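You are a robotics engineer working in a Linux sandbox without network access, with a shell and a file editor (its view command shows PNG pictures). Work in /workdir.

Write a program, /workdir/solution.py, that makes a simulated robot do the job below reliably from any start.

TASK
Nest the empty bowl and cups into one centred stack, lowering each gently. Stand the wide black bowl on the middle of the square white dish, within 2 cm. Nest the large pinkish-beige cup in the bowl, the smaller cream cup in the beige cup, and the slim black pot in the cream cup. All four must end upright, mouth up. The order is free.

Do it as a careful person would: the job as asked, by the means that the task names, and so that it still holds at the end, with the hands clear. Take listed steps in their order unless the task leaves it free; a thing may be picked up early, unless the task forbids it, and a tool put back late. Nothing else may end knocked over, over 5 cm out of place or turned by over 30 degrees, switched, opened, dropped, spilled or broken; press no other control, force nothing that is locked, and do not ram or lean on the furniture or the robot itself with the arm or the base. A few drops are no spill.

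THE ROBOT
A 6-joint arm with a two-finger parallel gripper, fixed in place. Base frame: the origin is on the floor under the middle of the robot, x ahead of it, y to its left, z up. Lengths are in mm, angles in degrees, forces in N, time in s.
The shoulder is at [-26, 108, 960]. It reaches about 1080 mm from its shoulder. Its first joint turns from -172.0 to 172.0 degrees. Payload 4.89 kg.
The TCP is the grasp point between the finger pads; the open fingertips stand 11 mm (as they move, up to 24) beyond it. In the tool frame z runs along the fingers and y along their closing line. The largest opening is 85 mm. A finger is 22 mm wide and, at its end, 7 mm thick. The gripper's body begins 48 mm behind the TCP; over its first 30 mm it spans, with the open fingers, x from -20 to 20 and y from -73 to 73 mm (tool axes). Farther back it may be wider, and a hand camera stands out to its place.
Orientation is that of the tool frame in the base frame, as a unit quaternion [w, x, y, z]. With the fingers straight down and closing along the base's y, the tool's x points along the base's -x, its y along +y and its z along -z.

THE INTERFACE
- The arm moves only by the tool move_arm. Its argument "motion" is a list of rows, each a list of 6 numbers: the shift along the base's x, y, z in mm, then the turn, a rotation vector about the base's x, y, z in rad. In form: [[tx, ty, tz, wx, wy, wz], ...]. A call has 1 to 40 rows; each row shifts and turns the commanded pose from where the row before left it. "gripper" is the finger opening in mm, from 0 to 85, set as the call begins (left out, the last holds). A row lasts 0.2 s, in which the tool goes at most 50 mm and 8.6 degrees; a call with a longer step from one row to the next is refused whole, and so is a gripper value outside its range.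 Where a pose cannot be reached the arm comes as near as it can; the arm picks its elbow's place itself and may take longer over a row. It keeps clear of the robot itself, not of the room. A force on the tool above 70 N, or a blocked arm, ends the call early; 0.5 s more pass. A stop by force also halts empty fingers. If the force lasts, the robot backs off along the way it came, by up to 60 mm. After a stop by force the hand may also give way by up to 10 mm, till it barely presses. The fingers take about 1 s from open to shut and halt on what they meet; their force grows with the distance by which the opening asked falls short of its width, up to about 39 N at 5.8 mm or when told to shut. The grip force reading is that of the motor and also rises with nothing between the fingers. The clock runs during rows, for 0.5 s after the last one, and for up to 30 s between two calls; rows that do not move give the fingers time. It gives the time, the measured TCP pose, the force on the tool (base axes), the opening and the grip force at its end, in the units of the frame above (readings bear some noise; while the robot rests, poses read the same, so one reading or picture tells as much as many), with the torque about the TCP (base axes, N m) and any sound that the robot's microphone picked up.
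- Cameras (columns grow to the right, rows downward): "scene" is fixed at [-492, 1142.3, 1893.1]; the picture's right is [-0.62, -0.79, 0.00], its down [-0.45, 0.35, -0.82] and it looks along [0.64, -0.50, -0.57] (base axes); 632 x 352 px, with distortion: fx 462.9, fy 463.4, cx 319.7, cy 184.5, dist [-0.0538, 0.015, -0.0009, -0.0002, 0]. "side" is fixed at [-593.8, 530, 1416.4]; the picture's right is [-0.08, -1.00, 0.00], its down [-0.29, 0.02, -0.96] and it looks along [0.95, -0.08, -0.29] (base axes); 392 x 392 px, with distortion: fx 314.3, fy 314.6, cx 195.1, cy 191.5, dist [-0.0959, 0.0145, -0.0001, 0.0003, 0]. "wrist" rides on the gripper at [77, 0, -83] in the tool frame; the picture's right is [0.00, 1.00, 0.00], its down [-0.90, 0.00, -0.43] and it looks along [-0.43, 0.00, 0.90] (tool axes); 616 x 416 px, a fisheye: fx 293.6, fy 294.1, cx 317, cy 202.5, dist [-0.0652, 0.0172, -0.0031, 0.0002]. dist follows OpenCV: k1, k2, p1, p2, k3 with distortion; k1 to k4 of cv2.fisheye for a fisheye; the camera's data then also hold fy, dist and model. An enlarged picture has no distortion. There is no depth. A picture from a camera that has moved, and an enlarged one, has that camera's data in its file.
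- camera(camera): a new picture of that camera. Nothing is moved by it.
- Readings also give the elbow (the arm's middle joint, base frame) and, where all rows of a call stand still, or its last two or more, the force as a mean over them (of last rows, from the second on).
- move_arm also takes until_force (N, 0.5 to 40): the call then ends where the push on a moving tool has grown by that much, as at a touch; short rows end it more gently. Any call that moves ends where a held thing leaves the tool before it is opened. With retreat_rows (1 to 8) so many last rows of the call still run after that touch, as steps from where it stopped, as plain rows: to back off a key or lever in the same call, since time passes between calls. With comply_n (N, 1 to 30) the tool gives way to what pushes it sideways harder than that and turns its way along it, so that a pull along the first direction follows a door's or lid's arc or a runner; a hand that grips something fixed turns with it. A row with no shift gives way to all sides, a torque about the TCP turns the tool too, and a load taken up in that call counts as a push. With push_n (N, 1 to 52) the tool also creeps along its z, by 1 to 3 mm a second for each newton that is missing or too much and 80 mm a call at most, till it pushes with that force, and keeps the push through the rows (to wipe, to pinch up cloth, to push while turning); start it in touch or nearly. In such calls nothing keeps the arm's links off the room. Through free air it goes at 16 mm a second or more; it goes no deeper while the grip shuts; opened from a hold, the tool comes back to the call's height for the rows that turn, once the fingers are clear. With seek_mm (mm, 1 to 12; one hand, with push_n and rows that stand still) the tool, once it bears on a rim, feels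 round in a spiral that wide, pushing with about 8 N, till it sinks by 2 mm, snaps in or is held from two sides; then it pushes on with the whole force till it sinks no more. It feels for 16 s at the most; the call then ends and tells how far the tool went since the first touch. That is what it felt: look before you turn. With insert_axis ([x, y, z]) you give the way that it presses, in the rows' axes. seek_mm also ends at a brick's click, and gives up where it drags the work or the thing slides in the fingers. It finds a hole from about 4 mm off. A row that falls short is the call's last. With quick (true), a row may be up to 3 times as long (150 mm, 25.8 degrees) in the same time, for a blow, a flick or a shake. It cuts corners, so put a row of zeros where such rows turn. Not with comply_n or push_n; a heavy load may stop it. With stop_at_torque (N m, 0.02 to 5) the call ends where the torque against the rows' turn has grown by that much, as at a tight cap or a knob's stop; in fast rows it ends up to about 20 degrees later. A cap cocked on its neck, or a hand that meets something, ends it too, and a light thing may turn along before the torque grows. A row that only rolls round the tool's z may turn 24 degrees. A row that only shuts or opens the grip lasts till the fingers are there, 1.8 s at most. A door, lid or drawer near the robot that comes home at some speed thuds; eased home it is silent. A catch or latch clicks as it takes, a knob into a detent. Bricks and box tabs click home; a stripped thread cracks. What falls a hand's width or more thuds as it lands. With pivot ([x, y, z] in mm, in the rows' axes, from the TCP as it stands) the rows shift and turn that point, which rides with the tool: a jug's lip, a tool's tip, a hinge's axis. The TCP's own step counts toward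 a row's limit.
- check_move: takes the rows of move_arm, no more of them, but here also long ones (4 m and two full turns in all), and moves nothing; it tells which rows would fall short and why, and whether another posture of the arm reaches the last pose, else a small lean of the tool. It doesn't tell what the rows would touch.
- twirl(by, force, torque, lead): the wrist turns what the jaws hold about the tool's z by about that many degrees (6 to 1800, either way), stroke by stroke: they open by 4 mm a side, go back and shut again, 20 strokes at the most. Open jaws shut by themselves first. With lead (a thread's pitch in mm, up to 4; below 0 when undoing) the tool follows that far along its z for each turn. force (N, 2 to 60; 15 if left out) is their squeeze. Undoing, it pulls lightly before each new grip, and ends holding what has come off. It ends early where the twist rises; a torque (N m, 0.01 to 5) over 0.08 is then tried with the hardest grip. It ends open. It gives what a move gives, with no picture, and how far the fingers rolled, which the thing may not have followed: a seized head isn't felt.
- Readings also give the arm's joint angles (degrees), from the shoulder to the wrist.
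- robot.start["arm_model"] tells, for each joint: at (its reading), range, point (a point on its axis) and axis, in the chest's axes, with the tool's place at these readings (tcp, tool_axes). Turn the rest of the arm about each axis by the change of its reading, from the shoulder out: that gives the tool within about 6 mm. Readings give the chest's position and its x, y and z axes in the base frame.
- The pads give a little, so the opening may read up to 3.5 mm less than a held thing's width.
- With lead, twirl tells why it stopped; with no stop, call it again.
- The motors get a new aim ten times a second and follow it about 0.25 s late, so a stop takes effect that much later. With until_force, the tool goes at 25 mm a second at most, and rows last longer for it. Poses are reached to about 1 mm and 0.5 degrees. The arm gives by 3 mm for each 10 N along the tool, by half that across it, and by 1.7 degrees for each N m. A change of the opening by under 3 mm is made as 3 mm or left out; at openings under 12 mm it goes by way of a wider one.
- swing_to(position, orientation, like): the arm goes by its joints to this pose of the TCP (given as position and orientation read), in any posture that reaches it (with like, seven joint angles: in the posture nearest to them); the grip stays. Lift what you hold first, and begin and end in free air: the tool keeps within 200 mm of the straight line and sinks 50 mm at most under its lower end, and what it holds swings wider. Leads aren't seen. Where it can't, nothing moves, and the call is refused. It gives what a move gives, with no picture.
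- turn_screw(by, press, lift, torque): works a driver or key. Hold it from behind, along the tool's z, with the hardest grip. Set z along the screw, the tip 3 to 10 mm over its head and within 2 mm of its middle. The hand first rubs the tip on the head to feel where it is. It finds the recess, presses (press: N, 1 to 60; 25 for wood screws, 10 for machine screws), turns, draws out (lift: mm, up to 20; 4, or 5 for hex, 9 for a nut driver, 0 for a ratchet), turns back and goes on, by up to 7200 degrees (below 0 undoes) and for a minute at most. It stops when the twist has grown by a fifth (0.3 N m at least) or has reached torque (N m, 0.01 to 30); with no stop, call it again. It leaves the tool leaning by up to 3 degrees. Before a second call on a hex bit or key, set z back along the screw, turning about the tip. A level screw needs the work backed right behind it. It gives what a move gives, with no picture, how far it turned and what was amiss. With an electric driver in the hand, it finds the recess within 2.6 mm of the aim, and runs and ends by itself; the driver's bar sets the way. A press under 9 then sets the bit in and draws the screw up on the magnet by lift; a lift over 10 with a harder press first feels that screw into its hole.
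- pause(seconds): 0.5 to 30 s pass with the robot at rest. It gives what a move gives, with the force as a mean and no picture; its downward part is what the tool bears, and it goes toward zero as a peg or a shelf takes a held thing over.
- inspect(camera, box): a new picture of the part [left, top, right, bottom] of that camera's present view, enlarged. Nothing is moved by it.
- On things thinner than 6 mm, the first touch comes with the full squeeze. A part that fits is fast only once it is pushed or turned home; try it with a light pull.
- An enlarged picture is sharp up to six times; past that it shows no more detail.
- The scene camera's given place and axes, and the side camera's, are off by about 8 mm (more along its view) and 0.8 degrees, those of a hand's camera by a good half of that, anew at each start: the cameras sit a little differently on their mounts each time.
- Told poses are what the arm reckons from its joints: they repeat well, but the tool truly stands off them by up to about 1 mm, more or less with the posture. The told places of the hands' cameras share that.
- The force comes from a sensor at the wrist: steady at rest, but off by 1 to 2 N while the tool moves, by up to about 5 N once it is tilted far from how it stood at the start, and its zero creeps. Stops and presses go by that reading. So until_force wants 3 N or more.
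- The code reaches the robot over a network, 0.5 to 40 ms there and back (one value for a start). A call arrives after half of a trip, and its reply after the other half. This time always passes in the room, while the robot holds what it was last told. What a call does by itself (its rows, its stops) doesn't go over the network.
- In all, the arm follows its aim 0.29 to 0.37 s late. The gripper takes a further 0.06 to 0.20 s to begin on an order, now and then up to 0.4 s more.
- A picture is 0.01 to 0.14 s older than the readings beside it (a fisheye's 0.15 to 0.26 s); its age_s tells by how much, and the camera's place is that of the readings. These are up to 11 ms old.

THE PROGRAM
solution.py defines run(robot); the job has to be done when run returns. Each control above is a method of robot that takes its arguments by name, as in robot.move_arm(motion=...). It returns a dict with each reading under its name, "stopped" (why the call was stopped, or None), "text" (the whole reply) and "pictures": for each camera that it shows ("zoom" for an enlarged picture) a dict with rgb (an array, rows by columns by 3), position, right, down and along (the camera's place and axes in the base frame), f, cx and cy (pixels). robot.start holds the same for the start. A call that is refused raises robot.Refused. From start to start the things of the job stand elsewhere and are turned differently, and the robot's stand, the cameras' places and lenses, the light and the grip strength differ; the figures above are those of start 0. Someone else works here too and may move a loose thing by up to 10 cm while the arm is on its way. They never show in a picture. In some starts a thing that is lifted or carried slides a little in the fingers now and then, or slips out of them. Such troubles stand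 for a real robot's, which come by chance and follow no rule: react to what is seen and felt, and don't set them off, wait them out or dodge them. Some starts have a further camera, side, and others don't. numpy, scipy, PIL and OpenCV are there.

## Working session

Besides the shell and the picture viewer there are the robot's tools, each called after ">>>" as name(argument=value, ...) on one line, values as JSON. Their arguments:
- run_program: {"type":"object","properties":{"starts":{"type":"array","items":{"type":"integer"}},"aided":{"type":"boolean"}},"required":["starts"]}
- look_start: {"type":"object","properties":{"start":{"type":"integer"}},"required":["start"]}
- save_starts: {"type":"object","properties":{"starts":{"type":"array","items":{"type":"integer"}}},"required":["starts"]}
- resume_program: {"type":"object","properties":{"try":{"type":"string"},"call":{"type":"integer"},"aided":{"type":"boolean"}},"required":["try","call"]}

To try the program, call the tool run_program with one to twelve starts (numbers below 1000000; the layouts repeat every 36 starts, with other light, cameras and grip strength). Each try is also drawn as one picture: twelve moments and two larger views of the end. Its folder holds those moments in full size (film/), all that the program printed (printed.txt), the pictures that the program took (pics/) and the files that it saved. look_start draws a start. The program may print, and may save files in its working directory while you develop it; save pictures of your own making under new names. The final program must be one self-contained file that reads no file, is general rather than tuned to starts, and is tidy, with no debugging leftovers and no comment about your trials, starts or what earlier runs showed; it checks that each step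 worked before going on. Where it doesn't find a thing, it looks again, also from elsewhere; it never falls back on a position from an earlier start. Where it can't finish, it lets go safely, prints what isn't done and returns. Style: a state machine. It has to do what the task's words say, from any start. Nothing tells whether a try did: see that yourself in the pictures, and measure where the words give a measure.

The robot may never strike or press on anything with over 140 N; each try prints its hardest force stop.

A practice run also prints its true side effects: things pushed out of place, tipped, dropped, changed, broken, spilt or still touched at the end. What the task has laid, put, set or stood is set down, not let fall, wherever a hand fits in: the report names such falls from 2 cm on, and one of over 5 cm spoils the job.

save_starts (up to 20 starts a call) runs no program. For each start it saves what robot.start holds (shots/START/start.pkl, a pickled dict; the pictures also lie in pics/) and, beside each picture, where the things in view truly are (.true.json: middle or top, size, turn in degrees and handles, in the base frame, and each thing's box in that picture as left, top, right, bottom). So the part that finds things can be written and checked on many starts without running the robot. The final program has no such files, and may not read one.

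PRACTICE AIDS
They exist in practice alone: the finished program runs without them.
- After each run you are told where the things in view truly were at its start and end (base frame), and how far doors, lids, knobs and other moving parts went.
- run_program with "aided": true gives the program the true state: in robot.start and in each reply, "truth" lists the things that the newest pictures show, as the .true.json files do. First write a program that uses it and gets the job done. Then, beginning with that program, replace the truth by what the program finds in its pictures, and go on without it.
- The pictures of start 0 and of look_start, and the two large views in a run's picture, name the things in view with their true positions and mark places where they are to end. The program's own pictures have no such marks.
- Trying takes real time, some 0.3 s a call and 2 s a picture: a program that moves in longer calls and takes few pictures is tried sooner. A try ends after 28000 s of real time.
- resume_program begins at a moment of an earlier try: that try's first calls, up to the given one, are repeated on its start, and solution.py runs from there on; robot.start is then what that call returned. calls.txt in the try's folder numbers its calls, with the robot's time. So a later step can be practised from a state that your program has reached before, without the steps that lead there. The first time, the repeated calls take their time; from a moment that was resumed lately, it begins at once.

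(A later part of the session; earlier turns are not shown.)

>>> run_program(starts=[307,308,310,311,312,314,315,316,318,320,322,323])

```text
start 307: the program ran to its end; ended at 277 s after 120 calls; force stops 0; side effects: none; picture: runs/031_start307/film.png
truly, at the start (base frame, mm): tint bowl middle [543.0, 526.0, 910.0], turned 69.0 degrees; pill dish middle [501.0, 335.0, 887.0], turned -7.0 degrees; brush cup middle [648.0, 194.0, 928.0], turned 45.0 degrees; dosing cup middle [564.0, 29.0, 918.0], turned -55.0 degrees; brush cup top [648.0, 194.0, 885.0], turned 45.0 degrees; brush pot middle [682.0, 827.0, 930.0], turned 19.0 degrees; dosing cup top [564.0, 29.0, 885.0], turned -55.0 degrees
truly, at the end (base frame, mm): tint bowl middle [501.0, 335.0, 914.0], turned 55.0 degrees; pill dish middle [501.0, 335.0, 887.0], turned -7.0 degrees; brush cup middle [501.0, 335.0, 937.0], turned 31.0 degrees; tint bowl top [501.0, 335.0, 889.0], turned 55.0 degrees; dosing cup middle [500.0, 335.0, 932.0], turned -50.0 degrees; brush cup top [501.0, 335.0, 894.0], turned 31.0 degrees; brush pot middle [500.0, 335.0, 949.0], turned -44.0 degrees; dosing cup top [500.0, 335.0, 899.0], turned -50.0 degrees; press-on nail holder middle [728.0, 480.0, 894.0], turned -90.0 degrees; felt bit middle [748.0, 362.0, 893.0], turned to -0.0 degrees (shut 0.0, open 360.0); nail lamp start button middle [743.0, 615.0, 968.0], slid to -0.0 (shut 0.0, open 3.0); nail buffer switch middle [748.0, 244.0, 911.0], slid to 0.0 (shut 0.0, open 13.0); nail buffer middle [748.0, 273.0, 893.0], turned -90.0 degrees; press-on nail holder middle [783.0, 480.0, 894.0], turned -90.0 degrees; nail lamp middle [773.0, 660.0, 922.0], turned -90.0 degrees; make-up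 mirror head middle [978.0, 380.0, 1090.0], turned to 0.0 degrees (shut 0.0, open 30.0)
truly, parts that move: nail lamp start button slides from 0 (shut) to 3 (open) mm: -0 at the start, -0 to -0 on the way, -0 at the end; felt bit turns from 0 (shut) to 360 (open) degrees: -0 at the start, -0 to -0 on the way, -0 at the end; nail buffer switch slides from 0 (shut) to 13 (open) mm: 0 at the start, 0 to 0 on the way, 0 at the end; powder compact lid turns from 0 (shut) to 125 (open) degrees: -0 at the start, -0 to -0 on the way, -0 at the end; brush washer start button slides from 0 (shut) to 3 (open) mm: -0 at the start, -0 to -0 on the way, -0 at the end; heated hair brush switch slides from 0 (shut) to 13 (open) mm: -0 at the start, -0 to -0 on the way, -0 at the end; safety outlet reset button slides from 0 (shut) to 3 (open) mm: -0 at the start, -0 to -0 on the way, -0 at the end; safety outlet test button slides from 0 (shut) to 3 (open) mm: -0 at the start, -0 to -0 on the way, -0 at the end
The black bowl stands 0.8 mm from the middle of the white dish
The beige cup stands 0.8 mm from the middle of the black bowl
The cream cup did not come to rest on its seat
The cream cup stands 0.4 mm from the middle of the beige cup
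The black pot stands 0.2 mm from the middle of the cream cup
Done: the bowl, both cups and the pot are nested on the dish

start 308: the program ran to its end; ended at 259 s after 114 calls; force stops 0; side effects: none; picture: runs/031_start308/film.png
truly, at the start (base frame, mm): tint bowl middle [380.0, 470.0, 910.0], turned -79.0 degrees; pill dish middle [460.0, 312.0, 887.0], turned -82.0 degrees; brush cup middle [531.0, 163.0, 928.0], turned -179.0 degrees; tint bowl top [380.0, 470.0, 885.0], turned -79.0 degrees; dosing cup middle [406.0, -212.0, 918.0], turned 12.0 degrees; brush cup top [531.0, 163.0, 885.0], turned -179.0 degrees; brush pot middle [518.0, 757.0, 930.0], turned 6.0 degrees; dosing cup top [406.0, -212.0, 885.0], turned 12.0 degrees; nail buffer switch middle [648.0, 194.0, 911.0], slid to 0.0 (shut 0.0, open 13.0); nail buffer middle [648.0, 223.0, 893.0], turned -90.0 degrees; felt bit middle [648.0, 312.0, 893.0], turned to -0.0 degrees (shut 0.0, open 360.0); heated hair brush middle [648.0, -30.0, 901.0], turned -90.0 degrees; powder compact lid middle [753.0, 180.0, 895.0], turned to -0.0 degrees (shut 0.0, open 125.0); powder compact middle [753.0, 180.0, 885.0], turned -82.0 degrees; heat mat middle [648.0, -30.0, 881.0], turned -90.0 degrees; make-up mirror head middle [878.0, 330.0, 1090.0], turned to 0.0 degrees (shut 0.0, open 30.0)
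truly, at the end (base frame, mm): tint bowl middle [460.0, 313.0, 914.0], turned -93.0 degrees; pill dish middle [460.0, 312.0, 887.0], turned -82.0 degrees; brush cup middle [461.0, 312.0, 937.0], turned 170.0 degrees; tint bowl top [460.0, 313.0, 889.0], turned -93.0 degrees; dosing cup middle [463.0, 313.0, 932.0], turned 38.0 degrees; brush cup top [461.0, 312.0, 894.0], turned 170.0 degrees; brush pot middle [465.0, 313.0, 949.0], turned -30.0 degrees; dosing cup top [463.0, 313.0, 899.0], turned 38.0 degrees; nail lamp start button middle [643.0, 565.0, 968.0], slid to -0.0 (shut 0.0, open 3.0); press-on nail holder middle [628.0, 430.0, 894.0], turned -90.0 degrees; felt bit middle [648.0, 312.0, 893.0], turned to -0.0 degrees (shut 0.0, open 360.0); press-on nail holder middle [683.0, 430.0, 894.0], turned -90.0 degrees; nail buffer middle [648.0, 223.0, 893.0], turned -90.0 degrees; nail buffer switch middle [648.0, 194.0, 911.0], slid to 0.0 (shut 0.0, open 13.0); nail lamp middle [673.0, 610.0, 922.0], turned -90.0 degrees; make-up mirror head middle [878.0, 330.0, 1090.0], turned to 0.0 degrees (shut 0.0, open 30.0)
truly, parts that move: nail buffer switch slides from 0 (shut) to 13 (open) mm: 0 at the start, 0 to 0 on the way, 0 at the end; felt bit turns from 0 (shut) to 360 (open) degrees: -0 at the start, -0 to -0 on the way, -0 at the end; powder compact lid turns from 0 (shut) to 125 (open) degrees: -0 at the start, -0 to -0 on the way, -0 at the end; make-up mirror head turns from 0 (shut) to 30 (open) degrees: 0 at the start, 0 to 0 on the way, 0 at the end; nail lamp start button slides from 0 (shut) to 3 (open) mm: -0 at the start, -0 to -0 on the way, -0 at the end; heated hair brush switch slides from 0 (shut) to 13 (open) mm: -0 at the start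, -0 to -0 on the way, -0 at the end; brush washer start button slides from 0 (shut) to 3 (open) mm: -0 at the start, -0 to -0 on the way, -0 at the end; scrub disc turns from 0 (shut) to 360 (open) degrees: -0 at the start, -0 to -0 on the way, -0 at the end
The black bowl stands 1.0 mm from the middle of the white dish
The beige cup stands 0.8 mm from the middle of the black bowl
The cream cup stands 0.5 mm from the middle of the beige cup
The black pot stands 2.5 mm from the middle of the cream cup
Done: the bowl, both cups and the pot are nested on the dish

start 310: the program ran to its end; ended at 287 s after 134 calls; force stops 0; side effects: none; picture: runs/031_start310/film.png
truly, at the start (base frame, mm): tint bowl middle [603.0, 660.0, 910.0], turned -118.0 degrees; pill dish middle [596.0, 322.0, 887.0], turned -111.0 degrees; brush cup middle [470.0, 194.0, 928.0], turned -1.0 degrees; dosing cup middle [605.0, -99.0, 918.0], turned -139.0 degrees; brush cup top [470.0, 194.0, 885.0], turned -1.0 degrees; brush pot middle [622.0, 784.0, 930.0], turned -118.0 degrees; dosing cup top [605.0, -99.0, 885.0], turned -139.0 degrees
truly, at the end (base frame, mm): tint bowl middle [596.0, 322.0, 914.0], turned -141.0 degrees; pill dish middle [596.0, 322.0, 887.0], turned -111.0 degrees; brush cup middle [598.0, 321.0, 937.0], turned 1.0 degrees; tint bowl top [596.0, 322.0, 889.0], turned -141.0 degrees; dosing cup middle [600.0, 321.0, 932.0], turned -130.0 degrees; brush cup top [598.0, 321.0, 894.0], turned 1.0 degrees; brush pot middle [600.0, 321.0, 949.0], turned -143.0 degrees; dosing cup top [600.0, 321.0, 899.0], turned -130.0 degrees; felt bit middle [748.0, 362.0, 893.0], turned to -0.0 degrees (shut 0.0, open 360.0); press-on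 nail holder middle [728.0, 480.0, 894.0], turned -90.0 degrees; nail buffer switch middle [748.0, 244.0, 911.0], slid to 0.0 (shut 0.0, open 13.0); nail buffer middle [748.0, 273.0, 893.0], turned -90.0 degrees; nail lamp start button middle [743.0, 615.0, 968.0], slid to -0.0 (shut 0.0, open 3.0); press-on nail holder middle [783.0, 480.0, 894.0], turned -90.0 degrees; make-up mirror head middle [978.0, 380.0, 1090.0], turned to 0.0 degrees (shut 0.0, open 30.0); powder compact lid middle [853.0, 230.0, 895.0], turned to -0.0 degrees (shut 0.0, open 125.0)
truly, parts that move: nail lamp start button slides from 0 (shut) to 3 (open) mm: -0 at the start, -0 to -0 on the way, -0 at the end; felt bit turns from 0 (shut) to 360 (open) degrees: -0 at the start, -0 to -0 on the way, -0 at the end; powder compact lid turns from 0 (shut) to 125 (open) degrees: -0 at the start, -0 to -0 on the way, -0 at the end; nail buffer switch slides from 0 (shut) to 13 (open) mm: 0 at the start, 0 to 0 on the way, 0 at the end; heated hair brush switch slides from 0 (shut) to 13 (open) mm: -0 at the start, -0 to -0 on the way, -0 at the end; brush washer start button slides from 0 (shut) to 3 (open) mm: -0 at the start, -0 to -0 on the way, -0 at the end; safety outlet test button slides from 0 (shut) to 3 (open) mm: -0 at the start, -0 to -0 on the way, -0 at the end; safety outlet reset button slides from 0 (shut) to 3 (open) mm: -0 at the start, -0 to -0 on the way, -0 at the end
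The black bowl is not as it was last seen; coming in anew
The black bowl stands 1.2 mm from the middle of the white dish
The beige cup stands 1.3 mm from the middle of the black bowl
The cream cup stands 0.6 mm from the middle of the beige cup
The black pot has slipped
The black pot stands 0.0 mm from the middle of the cream cup
Done: the bowl, both cups and the pot are nested on the dish

start 311: the program ran to its end; ended at 292 s after 130 calls; force stops 0; side effects: none; picture: runs/031_start311/film.png
truly, at the start (base frame, mm): tint bowl middle [571.0, 424.0, 910.0], turned -175.0 degrees; pill dish middle [588.0, 258.0, 887.0], turned 132.0 degrees; brush cup middle [448.0, 170.0, 928.0], turned -8.0 degrees; tint bowl top [571.0, 424.0, 885.0], turned -175.0 degrees; dosing cup middle [491.0, 30.0, 918.0], turned -45.0 degrees; brush cup top [448.0, 170.0, 885.0], turned -8.0 degrees; brush pot middle [512.0, 853.0, 930.0], turned 159.0 degrees; dosing cup top [491.0, 30.0, 885.0], turned -45.0 degrees; nail buffer switch middle [698.0, 194.0, 911.0], slid to 0.0 (shut 0.0, open 13.0); nail buffer middle [698.0, 223.0, 893.0], turned -90.0 degrees
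truly, at the end (base frame, mm): tint bowl middle [588.0, 258.0, 914.0], turned 171.0 degrees; pill dish middle [588.0, 258.0, 887.0], turned 132.0 degrees; brush cup middle [589.0, 258.0, 937.0], turned -3.0 degrees; tint bowl top [588.0, 258.0, 889.0], turned 171.0 degrees; dosing cup middle [587.0, 258.0, 932.0], turned -51.0 degrees; brush cup top [589.0, 258.0, 894.0], turned -3.0 degrees; brush pot middle [586.0, 257.0, 949.0], turned 124.0 degrees; dosing cup top [587.0, 258.0, 899.0], turned -51.0 degrees; felt bit middle [698.0, 312.0, 893.0], turned to -0.0 degrees (shut 0.0, open 360.0); make-up mirror head middle [928.0, 330.0, 1090.0], turned to 0.0 degrees (shut 0.0, open 30.0); nail buffer switch middle [698.0, 194.0, 911.0], slid to 0.0 (shut 0.0, open 13.0); nail buffer middle [698.0, 223.0, 893.0], turned -90.0 degrees; press-on nail holder middle [678.0, 430.0, 894.0], turned -90.0 degrees; press-on nail holder middle [733.0, 430.0, 894.0], turned -90.0 degrees; nail lamp start button middle [693.0, 565.0, 968.0], slid to -0.0 (shut 0.0, open 3.0); powder compact lid middle [803.0, 180.0, 895.0], turned to -0.0 degrees (shut 0.0, open 125.0)
truly, parts that move: nail buffer switch slides from 0 (shut) to 13 (open) mm: 0 at the start, 0 to 0 on the way, 0 at the end; nail lamp start button slides from 0 (shut) to 3 (open) mm: -0 at the start, -0 to -0 on the way, -0 at the end; felt bit turns from 0 (shut) to 360 (open) degrees: -0 at the start, -0 to -0 on the way, -0 at the end; powder compact lid turns from 0 (shut) to 125 (open) degrees: -0 at the start, -0 to -0 on the way, -0 at the end; brush washer start button slides from 0 (shut) to 3 (open) mm: -0 at the start, -0 to -0 on the way, -0 at the end; heated hair brush switch slides from 0 (shut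) to 13 (open) mm: -0 at the start, -0 to -0 on the way, -0 at the end; safety outlet test button slides from 0 (shut) to 3 (open) mm: -0 at the start, -0 to -0 on the way, -0 at the end; safety outlet reset button slides from 0 (shut) to 3 (open) mm: -0 at the start, -0 to -0 on the way, -0 at the end
The black bowl stands 0.2 mm from the middle of the white dish
The beige cup stands 0.8 mm from the middle of the black bowl
The cream cup stands 1.8 mm from the middle of the beige cup
The black pot has slipped
The black pot stands 1.1 mm from the middle of the cream cup
Done: the bowl, both cups and the pot are nested on the dish

start 312: the program ran to its end; ended at 257 s after 114 calls; force stops 0; side effects: none; picture: runs/031_start312/film.png
truly, at the start (base frame, mm): tint bowl middle [643.0, 648.0, 910.0], turned -92.0 degrees; pill dish middle [576.0, 322.0, 887.0], turned -138.0 degrees; brush cup middle [629.0, 66.0, 928.0], turned -98.0 degrees; tint bowl top [643.0, 648.0, 885.0], turned -92.0 degrees; dosing cup middle [504.0, 65.0, 918.0], turned -105.0 degrees; brush cup top [629.0, 66.0, 885.0], turned -98.0 degrees; brush pot middle [565.0, 851.0, 930.0], turned 111.0 degrees; dosing cup top [504.0, 65.0, 885.0], turned -105.0 degrees
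truly, at the end (base frame, mm): tint bowl middle [577.0, 322.0, 914.0], turned -98.0 degrees; pill dish middle [576.0, 322.0, 887.0], turned -138.0 degrees; brush cup middle [578.0, 322.0, 937.0], turned -104.0 degrees; tint bowl top [577.0, 322.0, 889.0], turned -98.0 degrees; dosing cup middle [578.0, 323.0, 932.0], turned -111.0 degrees; brush cup top [578.0, 322.0, 894.0], turned -104.0 degrees; brush pot middle [579.0, 323.0, 949.0], turned 69.0 degrees; dosing cup top [578.0, 323.0, 899.0], turned -111.0 degrees; felt bit middle [748.0, 362.0, 893.0], turned to -0.0 degrees (shut 0.0, open 360.0); press-on nail holder middle [728.0, 480.0, 894.0], turned -90.0 degrees; nail buffer switch middle [748.0, 244.0, 911.0], slid to 0.0 (shut 0.0, open 13.0); nail lamp start button middle [743.0, 615.0, 968.0], slid to -0.0 (shut 0.0, open 3.0); nail buffer middle [748.0, 273.0, 893.0], turned -90.0 degrees; press-on nail holder middle [783.0, 480.0, 894.0], turned -90.0 degrees; make-up mirror head middle [978.0, 380.0, 1090.0], turned to 0.0 degrees (shut 0.0, open 30.0); powder compact lid middle [853.0, 230.0, 895.0], turned to -0.0 degrees (shut 0.0, open 125.0)
truly, parts that move: nail lamp start button slides from 0 (shut) to 3 (open) mm: -0 at the start, -0 to -0 on the way, -0 at the end; felt bit turns from 0 (shut) to 360 (open) degrees: -0 at the start, -0 to -0 on the way, -0 at the end; nail buffer switch slides from 0 (shut) to 13 (open) mm: 0 at the start, 0 to 0 on the way, 0 at the end; powder compact lid turns from 0 (shut) to 125 (open) degrees: -0 at the start, -0 to -0 on the way, -0 at the end; brush washer start button slides from 0 (shut) to 3 (open) mm: -0 at the start, -0 to -0 on the way, -0 at the end; heated hair brush switch slides from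 0 (shut) to 13 (open) mm: -0 at the start, -0 to -0 on the way, -0 at the end; safety outlet reset button slides from 0 (shut) to 3 (open) mm: -0 at the start, -0 to -0 on the way, -0 at the end; safety outlet test button slides from 0 (shut) to 3 (open) mm: -0 at the start, -0 to -0 on the way, -0 at the end
The black bowl stands 1.3 mm from the middle of the white dish
The beige cup stands 1.3 mm from the middle of the black bowl
The cream cup stands 0.8 mm from the middle of the beige cup
The black pot stands 0.8 mm from the middle of the cream cup
Done: the bowl, both cups and the pot are nested on the dish

start 314: the program ran to its end; ended at 257 s after 114 calls; force stops 0; side effects: none; picture: runs/031_start314/film.png
truly, at the start (base frame, mm): tint bowl middle [463.0, 535.0, 910.0], turned -89.0 degrees; pill dish middle [483.0, 351.0, 887.0], turned -96.0 degrees; brush cup middle [441.0, 155.0, 928.0], turned -56.0 degrees; tint bowl top [463.0, 535.0, 885.0], turned -89.0 degrees; dosing cup middle [562.0, -67.0, 918.0], turned -112.0 degrees; brush cup top [441.0, 155.0, 885.0], turned -56.0 degrees; brush pot middle [568.0, 757.0, 930.0], turned -2.0 degrees; dosing cup top [562.0, -67.0, 885.0], turned -112.0 degrees
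truly, at the end (base frame, mm): tint bowl middle [483.0, 351.0, 914.0], turned -101.0 degrees; pill dish middle [483.0, 351.0, 887.0], turned -96.0 degrees; brush cup middle [483.0, 351.0, 937.0], turned -68.0 degrees; tint bowl top [483.0, 351.0, 889.0], turned -101.0 degrees; dosing cup middle [483.0, 350.0, 932.0], turned -96.0 degrees; brush cup top [483.0, 351.0, 894.0], turned -68.0 degrees; brush pot middle [484.0, 351.0, 949.0], turned -49.0 degrees; dosing cup top [483.0, 350.0, 899.0], turned -96.0 degrees; felt bit middle [698.0, 412.0, 893.0], turned to -0.0 degrees (shut 0.0, open 360.0); press-on nail holder middle [678.0, 530.0, 894.0], turned -90.0 degrees; nail buffer switch middle [698.0, 294.0, 911.0], slid to 0.0 (shut 0.0, open 13.0); nail buffer middle [698.0, 323.0, 893.0], turned -90.0 degrees; nail lamp start button middle [693.0, 665.0, 968.0], slid to -0.0 (shut 0.0, open 3.0); press-on nail holder middle [733.0, 530.0, 894.0], turned -90.0 degrees; make-up mirror head middle [928.0, 430.0, 1090.0], turned to 0.0 degrees (shut 0.0, open 30.0); powder compact lid middle [803.0, 280.0, 895.0], turned to -0.0 degrees (shut 0.0, open 125.0)
truly, parts that move: felt bit turns from 0 (shut) to 360 (open) degrees: -0 at the start, -0 to -0 on the way, -0 at the end; nail buffer switch slides from 0 (shut) to 13 (open) mm: 0 at the start, 0 to 0 on the way, 0 at the end; nail lamp start button slides from 0 (shut) to 3 (open) mm: -0 at the start, -0 to -0 on the way, -0 at the end; powder compact lid turns from 0 (shut) to 125 (open) degrees: -0 at the start, -0 to -0 on the way, -0 at the end; heated hair brush switch slides from 0 (shut) to 13 (open) mm: -0 at the start, -0 to -0 on the way, -0 at the end; brush washer start button slides from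 0 (shut) to 3 (open) mm: -0 at the start, -0 to -0 on the way, -0 at the end; hair dryer switch slides from 0 (shut) to 13 (open) mm: 0 at the start, 0 to 0 on the way, 0 at the end; safety outlet reset button slides from 0 (shut) to 3 (open) mm: -0 at the start, -0 to -0 on the way, -0 at the end
The black bowl stands 0.6 mm from the middle of the white dish
The beige cup stands 0.2 mm from the middle of the black bowl
The cream cup stands 0.8 mm from the middle of the beige cup
The black pot stands 1.6 mm from the middle of the cream cup
Done: the bowl, both cups and the pot are nested on the dish

start 315: the program ran to its end; ended at 221 s after 98 calls; force stops 0; side effects: none; picture: runs/031_start315/film.png
truly, at the start (base frame, mm): tint bowl middle [647.0, 594.0, 910.0], turned -91.0 degrees; pill dish middle [583.0, 380.0, 887.0], turned 2.0 degrees; brush cup middle [500.0, 125.0, 928.0], turned -77.0 degrees; dosing cup middle [553.0, 17.0, 918.0], turned 43.0 degrees; brush cup top [500.0, 125.0, 885.0], turned -77.0 degrees; brush pot middle [561.0, 487.0, 930.0], turned -151.0 degrees; dosing cup top [553.0, 17.0, 885.0], turned 43.0 degrees
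truly, at the end (base frame, mm): tint bowl middle [583.0, 380.0, 914.0], turned -92.0 degrees; pill dish middle [583.0, 380.0, 887.0], turned 2.0 degrees; brush cup middle [584.0, 381.0, 937.0], turned -76.0 degrees; tint bowl top [583.0, 380.0, 889.0], turned -92.0 degrees; dosing cup middle [584.0, 381.0, 932.0], turned 32.0 degrees; brush cup top [584.0, 381.0, 894.0], turned -76.0 degrees; brush pot middle [585.0, 380.0, 949.0], turned -144.0 degrees; dosing cup top [584.0, 381.0, 899.0], turned 32.0 degrees; nail lamp start button middle [743.0, 615.0, 968.0], slid to -0.0 (shut 0.0, open 3.0); press-on nail holder middle [728.0, 480.0, 894.0], turned -90.0 degrees; felt bit middle [748.0, 362.0, 893.0], turned to -0.0 degrees (shut 0.0, open 360.0); press-on nail holder middle [783.0, 480.0, 894.0], turned -90.0 degrees; nail buffer middle [748.0, 273.0, 893.0], turned -90.0 degrees; nail buffer switch middle [748.0, 244.0, 911.0], slid to 0.0 (shut 0.0, open 13.0); nail lamp middle [773.0, 660.0, 922.0], turned -90.0 degrees; make-up mirror head middle [978.0, 380.0, 1090.0], turned to 0.0 degrees (shut 0.0, open 30.0)
truly, parts that move: nail lamp start button slides from 0 (shut) to 3 (open) mm: -0 at the start, -0 to -0 on the way, -0 at the end; felt bit turns from 0 (shut) to 360 (open) degrees: -0 at the start, -0 to -0 on the way, -0 at the end; nail buffer switch slides from 0 (shut) to 13 (open) mm: 0 at the start, 0 to 0 on the way, 0 at the end; powder compact lid turns from 0 (shut) to 125 (open) degrees: -0 at the start, -0 to -0 on the way, -0 at the end; heated hair brush switch slides from 0 (shut) to 13 (open) mm: -0 at the start, -0 to -0 on the way, -0 at the end; brush washer start button slides from 0 (shut) to 3 (open) mm: -0 at the start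, -0 to -0 on the way, -0 at the end; safety outlet test button slides from 0 (shut) to 3 (open) mm: -0 at the start, -0 to -0 on the way, -0 at the end; safety outlet reset button slides from 0 (shut) to 3 (open) mm: -0 at the start, -0 to -0 on the way, -0 at the end
The black bowl stands 0.5 mm from the middle of the white dish
The beige cup stands 1.0 mm from the middle of the black bowl
The cream cup stands 0.0 mm from the middle of the beige cup
The black pot stands 1.2 mm from the middle of the cream cup
Done: the bowl, both cups and the pot are nested on the dish

start 316: the program ran to its end; ended at 257 s after 114 calls; force stops 0; side effects: none; picture: runs/031_start316/film.png
truly, at the start (base frame, mm): tint bowl middle [545.0, 682.0, 910.0], turned -134.0 degrees; pill dish middle [479.0, 302.0, 887.0], turned -49.0 degrees; brush cup middle [622.0, 224.0, 928.0], turned 71.0 degrees; tint bowl top [545.0, 682.0, 885.0], turned -134.0 degrees; dosing cup middle [452.0, 129.0, 918.0], turned 165.0 degrees; brush cup top [622.0, 224.0, 885.0], turned 71.0 degrees; brush pot middle [448.0, 798.0, 930.0], turned 34.0 degrees; dosing cup top [452.0, 129.0, 885.0], turned 165.0 degrees; heated hair brush middle [698.0, 20.0, 901.0], turned -90.0 degrees
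truly, at the end (base frame, mm): tint bowl middle [480.0, 302.0, 914.0], turned -157.0 degrees; pill dish middle [479.0, 302.0, 887.0], turned -49.0 degrees; brush cup middle [481.0, 303.0, 937.0], turned 70.0 degrees; tint bowl top [480.0, 302.0, 889.0], turned -157.0 degrees; dosing cup middle [481.0, 303.0, 932.0], turned 168.0 degrees; brush cup top [481.0, 303.0, 894.0], turned 70.0 degrees; brush pot middle [482.0, 303.0, 949.0], turned -9.0 degrees; dosing cup top [481.0, 303.0, 899.0], turned 168.0 degrees; felt bit middle [698.0, 362.0, 893.0], turned to -0.0 degrees (shut 0.0, open 360.0); press-on nail holder middle [678.0, 480.0, 894.0], turned -90.0 degrees; nail buffer switch middle [698.0, 244.0, 911.0], slid to 0.0 (shut 0.0, open 13.0); nail buffer middle [698.0, 273.0, 893.0], turned -90.0 degrees; nail lamp start button middle [693.0, 615.0, 968.0], slid to -0.0 (shut 0.0, open 3.0); press-on nail holder middle [733.0, 480.0, 894.0], turned -90.0 degrees; make-up mirror head middle [928.0, 380.0, 1090.0], turned to 0.0 degrees (shut 0.0, open 30.0); powder compact lid middle [803.0, 230.0, 895.0], turned to -0.0 degrees (shut 0.0, open 125.0)
truly, parts that move: nail lamp start button slides from 0 (shut) to 3 (open) mm: -0 at the start, -0 to -0 on the way, -0 at the end; felt bit turns from 0 (shut) to 360 (open) degrees: -0 at the start, -0 to -0 on the way, -0 at the end; nail buffer switch slides from 0 (shut) to 13 (open) mm: 0 at the start, 0 to 0 on the way, 0 at the end; powder compact lid turns from 0 (shut) to 125 (open) degrees: -0 at the start, -0 to -0 on the way, -0 at the end; brush washer start button slides from 0 (shut) to 3 (open) mm: -0 at the start, -0 to -0 on the way, -0 at the end; heated hair brush switch slides from 0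 (shut) to 13 (open) mm: -0 at the start, -0 to -0 on the way, -0 at the end; hair dryer switch slides from 0 (shut) to 13 (open) mm: 0 at the start, 0 to 0 on the way, 0 at the end; safety outlet test button slides from 0 (shut) to 3 (open) mm: -0 at the start, -0 to -0 on the way, -0 at the end
The black bowl stands 1.6 mm from the middle of the white dish
The beige cup stands 1.1 mm from the middle of the black bowl
The cream cup stands 0.2 mm from the middle of the beige cup
The black pot stands 1.1 mm from the middle of the cream cup
Done: the bowl, both cups and the pot are nested on the dish

start 318: the program ran to its end; ended at 264 s after 114 calls; force stops 0; side effects: none; picture: runs/031_start318/film.png
truly, at the start (base frame, mm): tint bowl middle [519.0, 524.0, 910.0], turned 11.0 degrees; pill dish middle [541.0, 313.0, 887.0], turned -9.0 degrees; brush cup middle [533.0, -87.0, 928.0], turned 135.0 degrees; tint bowl top [519.0, 524.0, 885.0], turned 11.0 degrees; dosing cup middle [660.0, -216.0, 918.0], turned -160.0 degrees; brush cup top [533.0, -87.0, 885.0], turned 135.0 degrees; brush pot middle [617.0, 724.0, 930.0], turned 82.0 degrees; dosing cup top [660.0, -216.0, 885.0], turned -160.0 degrees
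truly, at the end (base frame, mm): tint bowl middle [541.0, 314.0, 914.0], turned -4.0 degrees; pill dish middle [541.0, 313.0, 887.0], turned -9.0 degrees; brush cup middle [542.0, 313.0, 937.0], turned 133.0 degrees; tint bowl top [541.0, 314.0, 889.0], turned -4.0 degrees; dosing cup middle [541.0, 312.0, 932.0], turned -152.0 degrees; brush cup top [542.0, 313.0, 894.0], turned 133.0 degrees; brush pot middle [541.0, 311.0, 949.0], turned 48.0 degrees; dosing cup top [541.0, 312.0, 899.0], turned -152.0 degrees; nail lamp start button middle [743.0, 565.0, 968.0], slid to -0.0 (shut 0.0, open 3.0); press-on nail holder middle [728.0, 430.0, 894.0], turned -90.0 degrees; felt bit middle [748.0, 312.0, 893.0], turned to -0.0 degrees (shut 0.0, open 360.0); press-on nail holder middle [783.0, 430.0, 894.0], turned -90.0 degrees; nail buffer switch middle [748.0, 194.0, 911.0], slid to 0.0 (shut 0.0, open 13.0); nail buffer middle [748.0, 223.0, 893.0], turned -90.0 degrees; nail lamp middle [773.0, 610.0, 922.0], turned -90.0 degrees; make-up mirror head middle [978.0, 330.0, 1090.0], turned to 0.0 degrees (shut 0.0, open 30.0)
truly, parts that move: nail lamp start button slides from 0 (shut) to 3 (open) mm: -0 at the start, -0 to -0 on the way, -0 at the end; felt bit turns from 0 (shut) to 360 (open) degrees: -0 at the start, -0 to -0 on the way, -0 at the end; nail buffer switch slides from 0 (shut) to 13 (open) mm: 0 at the start, 0 to 0 on the way, 0 at the end; powder compact lid turns from 0 (shut) to 125 (open) degrees: -0 at the start, -0 to -0 on the way, -0 at the end; heated hair brush switch slides from 0 (shut) to 13 (open) mm: -0 at the start, -0 to -0 on the way, -0 at the end; brush washer start button slides from 0 (shut) to 3 (open) mm: -0 at the start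, -0 to -0 on the way, -0 at the end; safety outlet test button slides from 0 (shut) to 3 (open) mm: -0 at the start, -0 to -0 on the way, -0 at the end; safety outlet reset button slides from 0 (shut) to 3 (open) mm: -0 at the start, -0 to -0 on the way, -0 at the end
The black bowl stands 0.4 mm from the middle of the white dish
The beige cup stands 0.8 mm from the middle of the black bowl
The cream cup stands 0.9 mm from the middle of the beige cup
The black pot stands 2.0 mm from the middle of the cream cup
Done: the bowl, both cups and the pot are nested on the dish

start 320: the program ran to its end; ended at 240 s after 105 calls; force stops 0; side effects: none; picture: runs/031_start320/film.png
truly, at the start (base frame, mm): tint bowl middle [445.0, 525.0, 910.0], turned -173.0 degrees; pill dish middle [437.0, 120.0, 887.0], turned -177.0 degrees; brush cup middle [568.0, 175.0, 928.0], turned 111.0 degrees; dosing cup middle [518.0, -135.0, 918.0], turned 70.0 degrees; brush cup top [568.0, 175.0, 885.0], turned 111.0 degrees; brush pot middle [434.0, 629.0, 930.0], turned 132.0 degrees; dosing cup top [518.0, -135.0, 885.0], turned 70.0 degrees
truly, at the end (base frame, mm): tint bowl middle [437.0, 120.0, 914.0], turned 163.0 degrees; pill dish middle [437.0, 120.0, 887.0], turned -177.0 degrees; brush cup middle [438.0, 120.0, 937.0], turned 89.0 degrees; tint bowl top [437.0, 120.0, 889.0], turned 163.0 degrees; dosing cup middle [440.0, 119.0, 932.0], turned 89.0 degrees; brush cup top [438.0, 120.0, 894.0], turned 89.0 degrees; brush pot middle [442.0, 118.0, 949.0], turned 120.0 degrees; dosing cup top [440.0, 119.0, 899.0], turned 89.0 degrees; nail buffer switch middle [698.0, 194.0, 911.0], slid to 0.0 (shut 0.0, open 13.0); nail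 buffer middle [698.0, 223.0, 893.0], turned -90.0 degrees; felt bit middle [698.0, 312.0, 893.0], turned to -0.0 degrees (shut 0.0, open 360.0); heated hair brush middle [698.0, -30.0, 901.0], turned -90.0 degrees; heat mat middle [698.0, -30.0, 881.0], turned -90.0 degrees; powder compact lid middle [803.0, 180.0, 895.0], turned to -0.0 degrees (shut 0.0, open 125.0); powder compact middle [803.0, 180.0, 885.0], turned -82.0 degrees; press-on nail holder middle [678.0, 430.0, 894.0], turned -90.0 degrees
truly, parts that move: nail lamp start button slides from 0 (shut) to 3 (open) mm: -0 at the start, -0 to -0 on the way, -0 at the end; felt bit turns from 0 (shut) to 360 (open) degrees: -0 at the start, -0 to -0 on the way, -0 at the end; nail buffer switch slides from 0 (shut) to 13 (open) mm: 0 at the start, 0 to 0 on the way, 0 at the end; powder compact lid turns from 0 (shut) to 125 (open) degrees: -0 at the start, -0 to -0 on the way, -0 at the end; make-up mirror head turns from 0 (shut) to 30 (open) degrees: 0 at the start, 0 to 0 on the way, 0 at the end; brush washer start button slides from 0 (shut) to 3 (open) mm: -0 at the start, -0 to -0 on the way, -0 at the end; heated hair brush switch slides from 0 (shut) to 13 (open) mm: -0 at the start, -0 to -0 on the way, -0 at the end; scrub disc turns from 0 (shut) to 360 (open) degrees: -0 at the start, -0 to -0 on the way, -0 at the end
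The black bowl stands 1.2 mm from the middle of the white dish
The beige cup is not as it was last seen; coming in anew
The beige cup stands 0.6 mm from the middle of the black bowl
The cream cup stands 0.4 mm from the middle of the beige cup
The black pot stands 3.1 mm from the middle of the cream cup
Done: the bowl, both cups and the pot are nested on the dish

start 322: the program ran to its end; ended at 255 s after 114 calls; force stops 0; side effects: none; picture: runs/031_start322/film.png
truly, at the start (base frame, mm): tint bowl middle [483.0, 633.0, 910.0], turned 169.0 degrees; pill dish middle [492.0, 333.0, 887.0], turned -33.0 degrees; brush cup middle [633.0, -42.0, 928.0], turned 140.0 degrees; tint bowl top [483.0, 633.0, 885.0], turned 169.0 degrees; dosing cup middle [604.0, 146.0, 918.0], turned 132.0 degrees; brush cup top [633.0, -42.0, 885.0], turned 140.0 degrees; brush pot middle [488.0, 878.0, 930.0], turned 45.0 degrees; dosing cup top [604.0, 146.0, 885.0], turned 132.0 degrees; heated hair brush middle [748.0, 20.0, 901.0], turned -90.0 degrees; heated hair brush switch middle [748.0, -71.0, 916.0], slid to -0.0 (shut 0.0, open 13.0); heat mat middle [748.0, 20.0, 881.0], turned -90.0 degrees
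truly, at the end (base frame, mm): tint bowl middle [492.0, 333.0, 914.0], turned 152.0 degrees; pill dish middle [492.0, 333.0, 887.0], turned -33.0 degrees; brush cup middle [493.0, 333.0, 937.0], turned 137.0 degrees; tint bowl top [492.0, 333.0, 889.0], turned 152.0 degrees; dosing cup middle [494.0, 333.0, 932.0], turned 139.0 degrees; brush cup top [493.0, 333.0, 894.0], turned 137.0 degrees; brush pot middle [495.0, 333.0, 949.0], turned -12.0 degrees; dosing cup top [494.0, 333.0, 899.0], turned 139.0 degrees; press-on nail holder middle [728.0, 480.0, 894.0], turned -90.0 degrees; felt bit middle [748.0, 362.0, 893.0], turned to -0.0 degrees (shut 0.0, open 360.0); nail lamp start button middle [743.0, 615.0, 968.0], slid to -0.0 (shut 0.0, open 3.0); nail buffer switch middle [748.0, 244.0, 911.0], slid to 0.0 (shut 0.0, open 13.0); nail buffer middle [748.0, 273.0, 893.0], turned -90.0 degrees; press-on nail holder middle [783.0, 480.0, 894.0], turned -90.0 degrees; nail lamp middle [773.0, 660.0, 922.0], turned -90.0 degrees
truly, parts that move: heated hair brush switch slides from 0 (shut) to 13 (open) mm: -0 at the start, -0 to -0 on the way, -0 at the end; nail lamp start button slides from 0 (shut) to 3 (open) mm: -0 at the start, -0 to -0 on the way, -0 at the end; felt bit turns from 0 (shut) to 360 (open) degrees: -0 at the start, -0 to -0 on the way, -0 at the end; nail buffer switch slides from 0 (shut) to 13 (open) mm: 0 at the start, 0 to 0 on the way, 0 at the end; powder compact lid turns from 0 (shut) to 125 (open) degrees: -0 at the start, -0 to -0 on the way, -0 at the end; safety outlet test button slides from 0 (shut) to 3 (open) mm: -0 at the start, -0 to -0 on the way, -0 at the end; safety outlet reset button slides from 0 (shut) to 3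 (open) mm: -0 at the start, -0 to -0 on the way, -0 at the end; brush washer start button slides from 0 (shut) to 3 (open) mm: -0 at the start, -0 to -0 on the way, -0 at the end
The black bowl stands 1.1 mm from the middle of the white dish
The beige cup stands 0.0 mm from the middle of the black bowl
The cream cup stands 0.8 mm from the middle of the beige cup
The black pot stands 2.1 mm from the middle of the cream cup
Done: the bowl, both cups and the pot are nested on the dish

start 323: the program ran to its end; ended at 263 s after 121 calls; force stops 0; side effects: none; picture: runs/031_start323/film.png
truly, at the start (base frame, mm): tint bowl middle [614.0, 593.0, 910.0], turned 57.0 degrees; pill dish middle [496.0, 338.0, 887.0], turned 177.0 degrees; brush cup middle [527.0, 96.0, 928.0], turned -22.0 degrees; tint bowl top [614.0, 593.0, 885.0], turned 57.0 degrees; dosing cup middle [660.0, -130.0, 918.0], turned 31.0 degrees; brush cup top [527.0, 96.0, 885.0], turned -22.0 degrees; brush pot middle [524.0, 840.0, 930.0], turned -140.0 degrees; dosing cup top [660.0, -130.0, 885.0], turned 31.0 degrees
truly, at the end (base frame, mm): tint bowl middle [497.0, 339.0, 914.0], turned 27.0 degrees; pill dish middle [496.0, 338.0, 887.0], turned 177.0 degrees; brush cup middle [497.0, 338.0, 937.0], turned -26.0 degrees; tint bowl top [497.0, 339.0, 889.0], turned 27.0 degrees; dosing cup middle [498.0, 339.0, 932.0], turned 38.0 degrees; brush cup top [497.0, 338.0, 894.0], turned -26.0 degrees; brush pot middle [497.0, 339.0, 949.0], turned -164.0 degrees; dosing cup top [498.0, 339.0, 899.0], turned 38.0 degrees; press-on nail holder middle [728.0, 480.0, 894.0], turned -90.0 degrees; felt bit middle [748.0, 362.0, 893.0], turned to -0.0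 degrees (shut 0.0, open 360.0); nail lamp start button middle [743.0, 615.0, 968.0], slid to -0.0 (shut 0.0, open 3.0); nail buffer switch middle [748.0, 244.0, 911.0], slid to 0.0 (shut 0.0, open 13.0); nail buffer middle [748.0, 273.0, 893.0], turned -90.0 degrees; press-on nail holder middle [783.0, 480.0, 894.0], turned -90.0 degrees; nail lamp middle [773.0, 660.0, 922.0], turned -90.0 degrees; make-up mirror head middle [978.0, 380.0, 1090.0], turned to 0.0 degrees (shut 0.0, open 30.0)
truly, parts that move: nail lamp start button slides from 0 (shut) to 3 (open) mm: -0 at the start, -0 to -0 on the way, -0 at the end; felt bit turns from 0 (shut) to 360 (open) degrees: -0 at the start, -0 to -0 on the way, -0 at the end; nail buffer switch slides from 0 (shut) to 13 (open) mm: 0 at the start, 0 to 0 on the way, 0 at the end; powder compact lid turns from 0 (shut) to 125 (open) degrees: -0 at the start, -0 to -0 on the way, -0 at the end; heated hair brush switch slides from 0 (shut) to 13 (open) mm: -0 at the start, -0 to -0 on the way, -0 at the end; safety outlet test button slides from 0 (shut) to 3 (open) mm: -0 at the start, -0 to -0 on the way, -0 at the end; safety outlet reset button slides from 0 (shut) to 3 (open) mm: -0 at the start, -0 to -0 on the way, -0 at the end; make-up mirror head turns from 0 (shut) to 30 (open) degrees: 0 at the start, 0 to 0 on the way, 0 at the end
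The black bowl is not as it was last seen; coming in anew
The black bowl stands 1.5 mm from the middle of the white dish
The beige cup stands 0.2 mm from the middle of the black bowl
The cream cup stands 0.9 mm from the middle of the beige cup
The black pot stands 0.2 mm from the middle of the cream cup
Done: the bowl, both cups and the pot are nested on the dish
```

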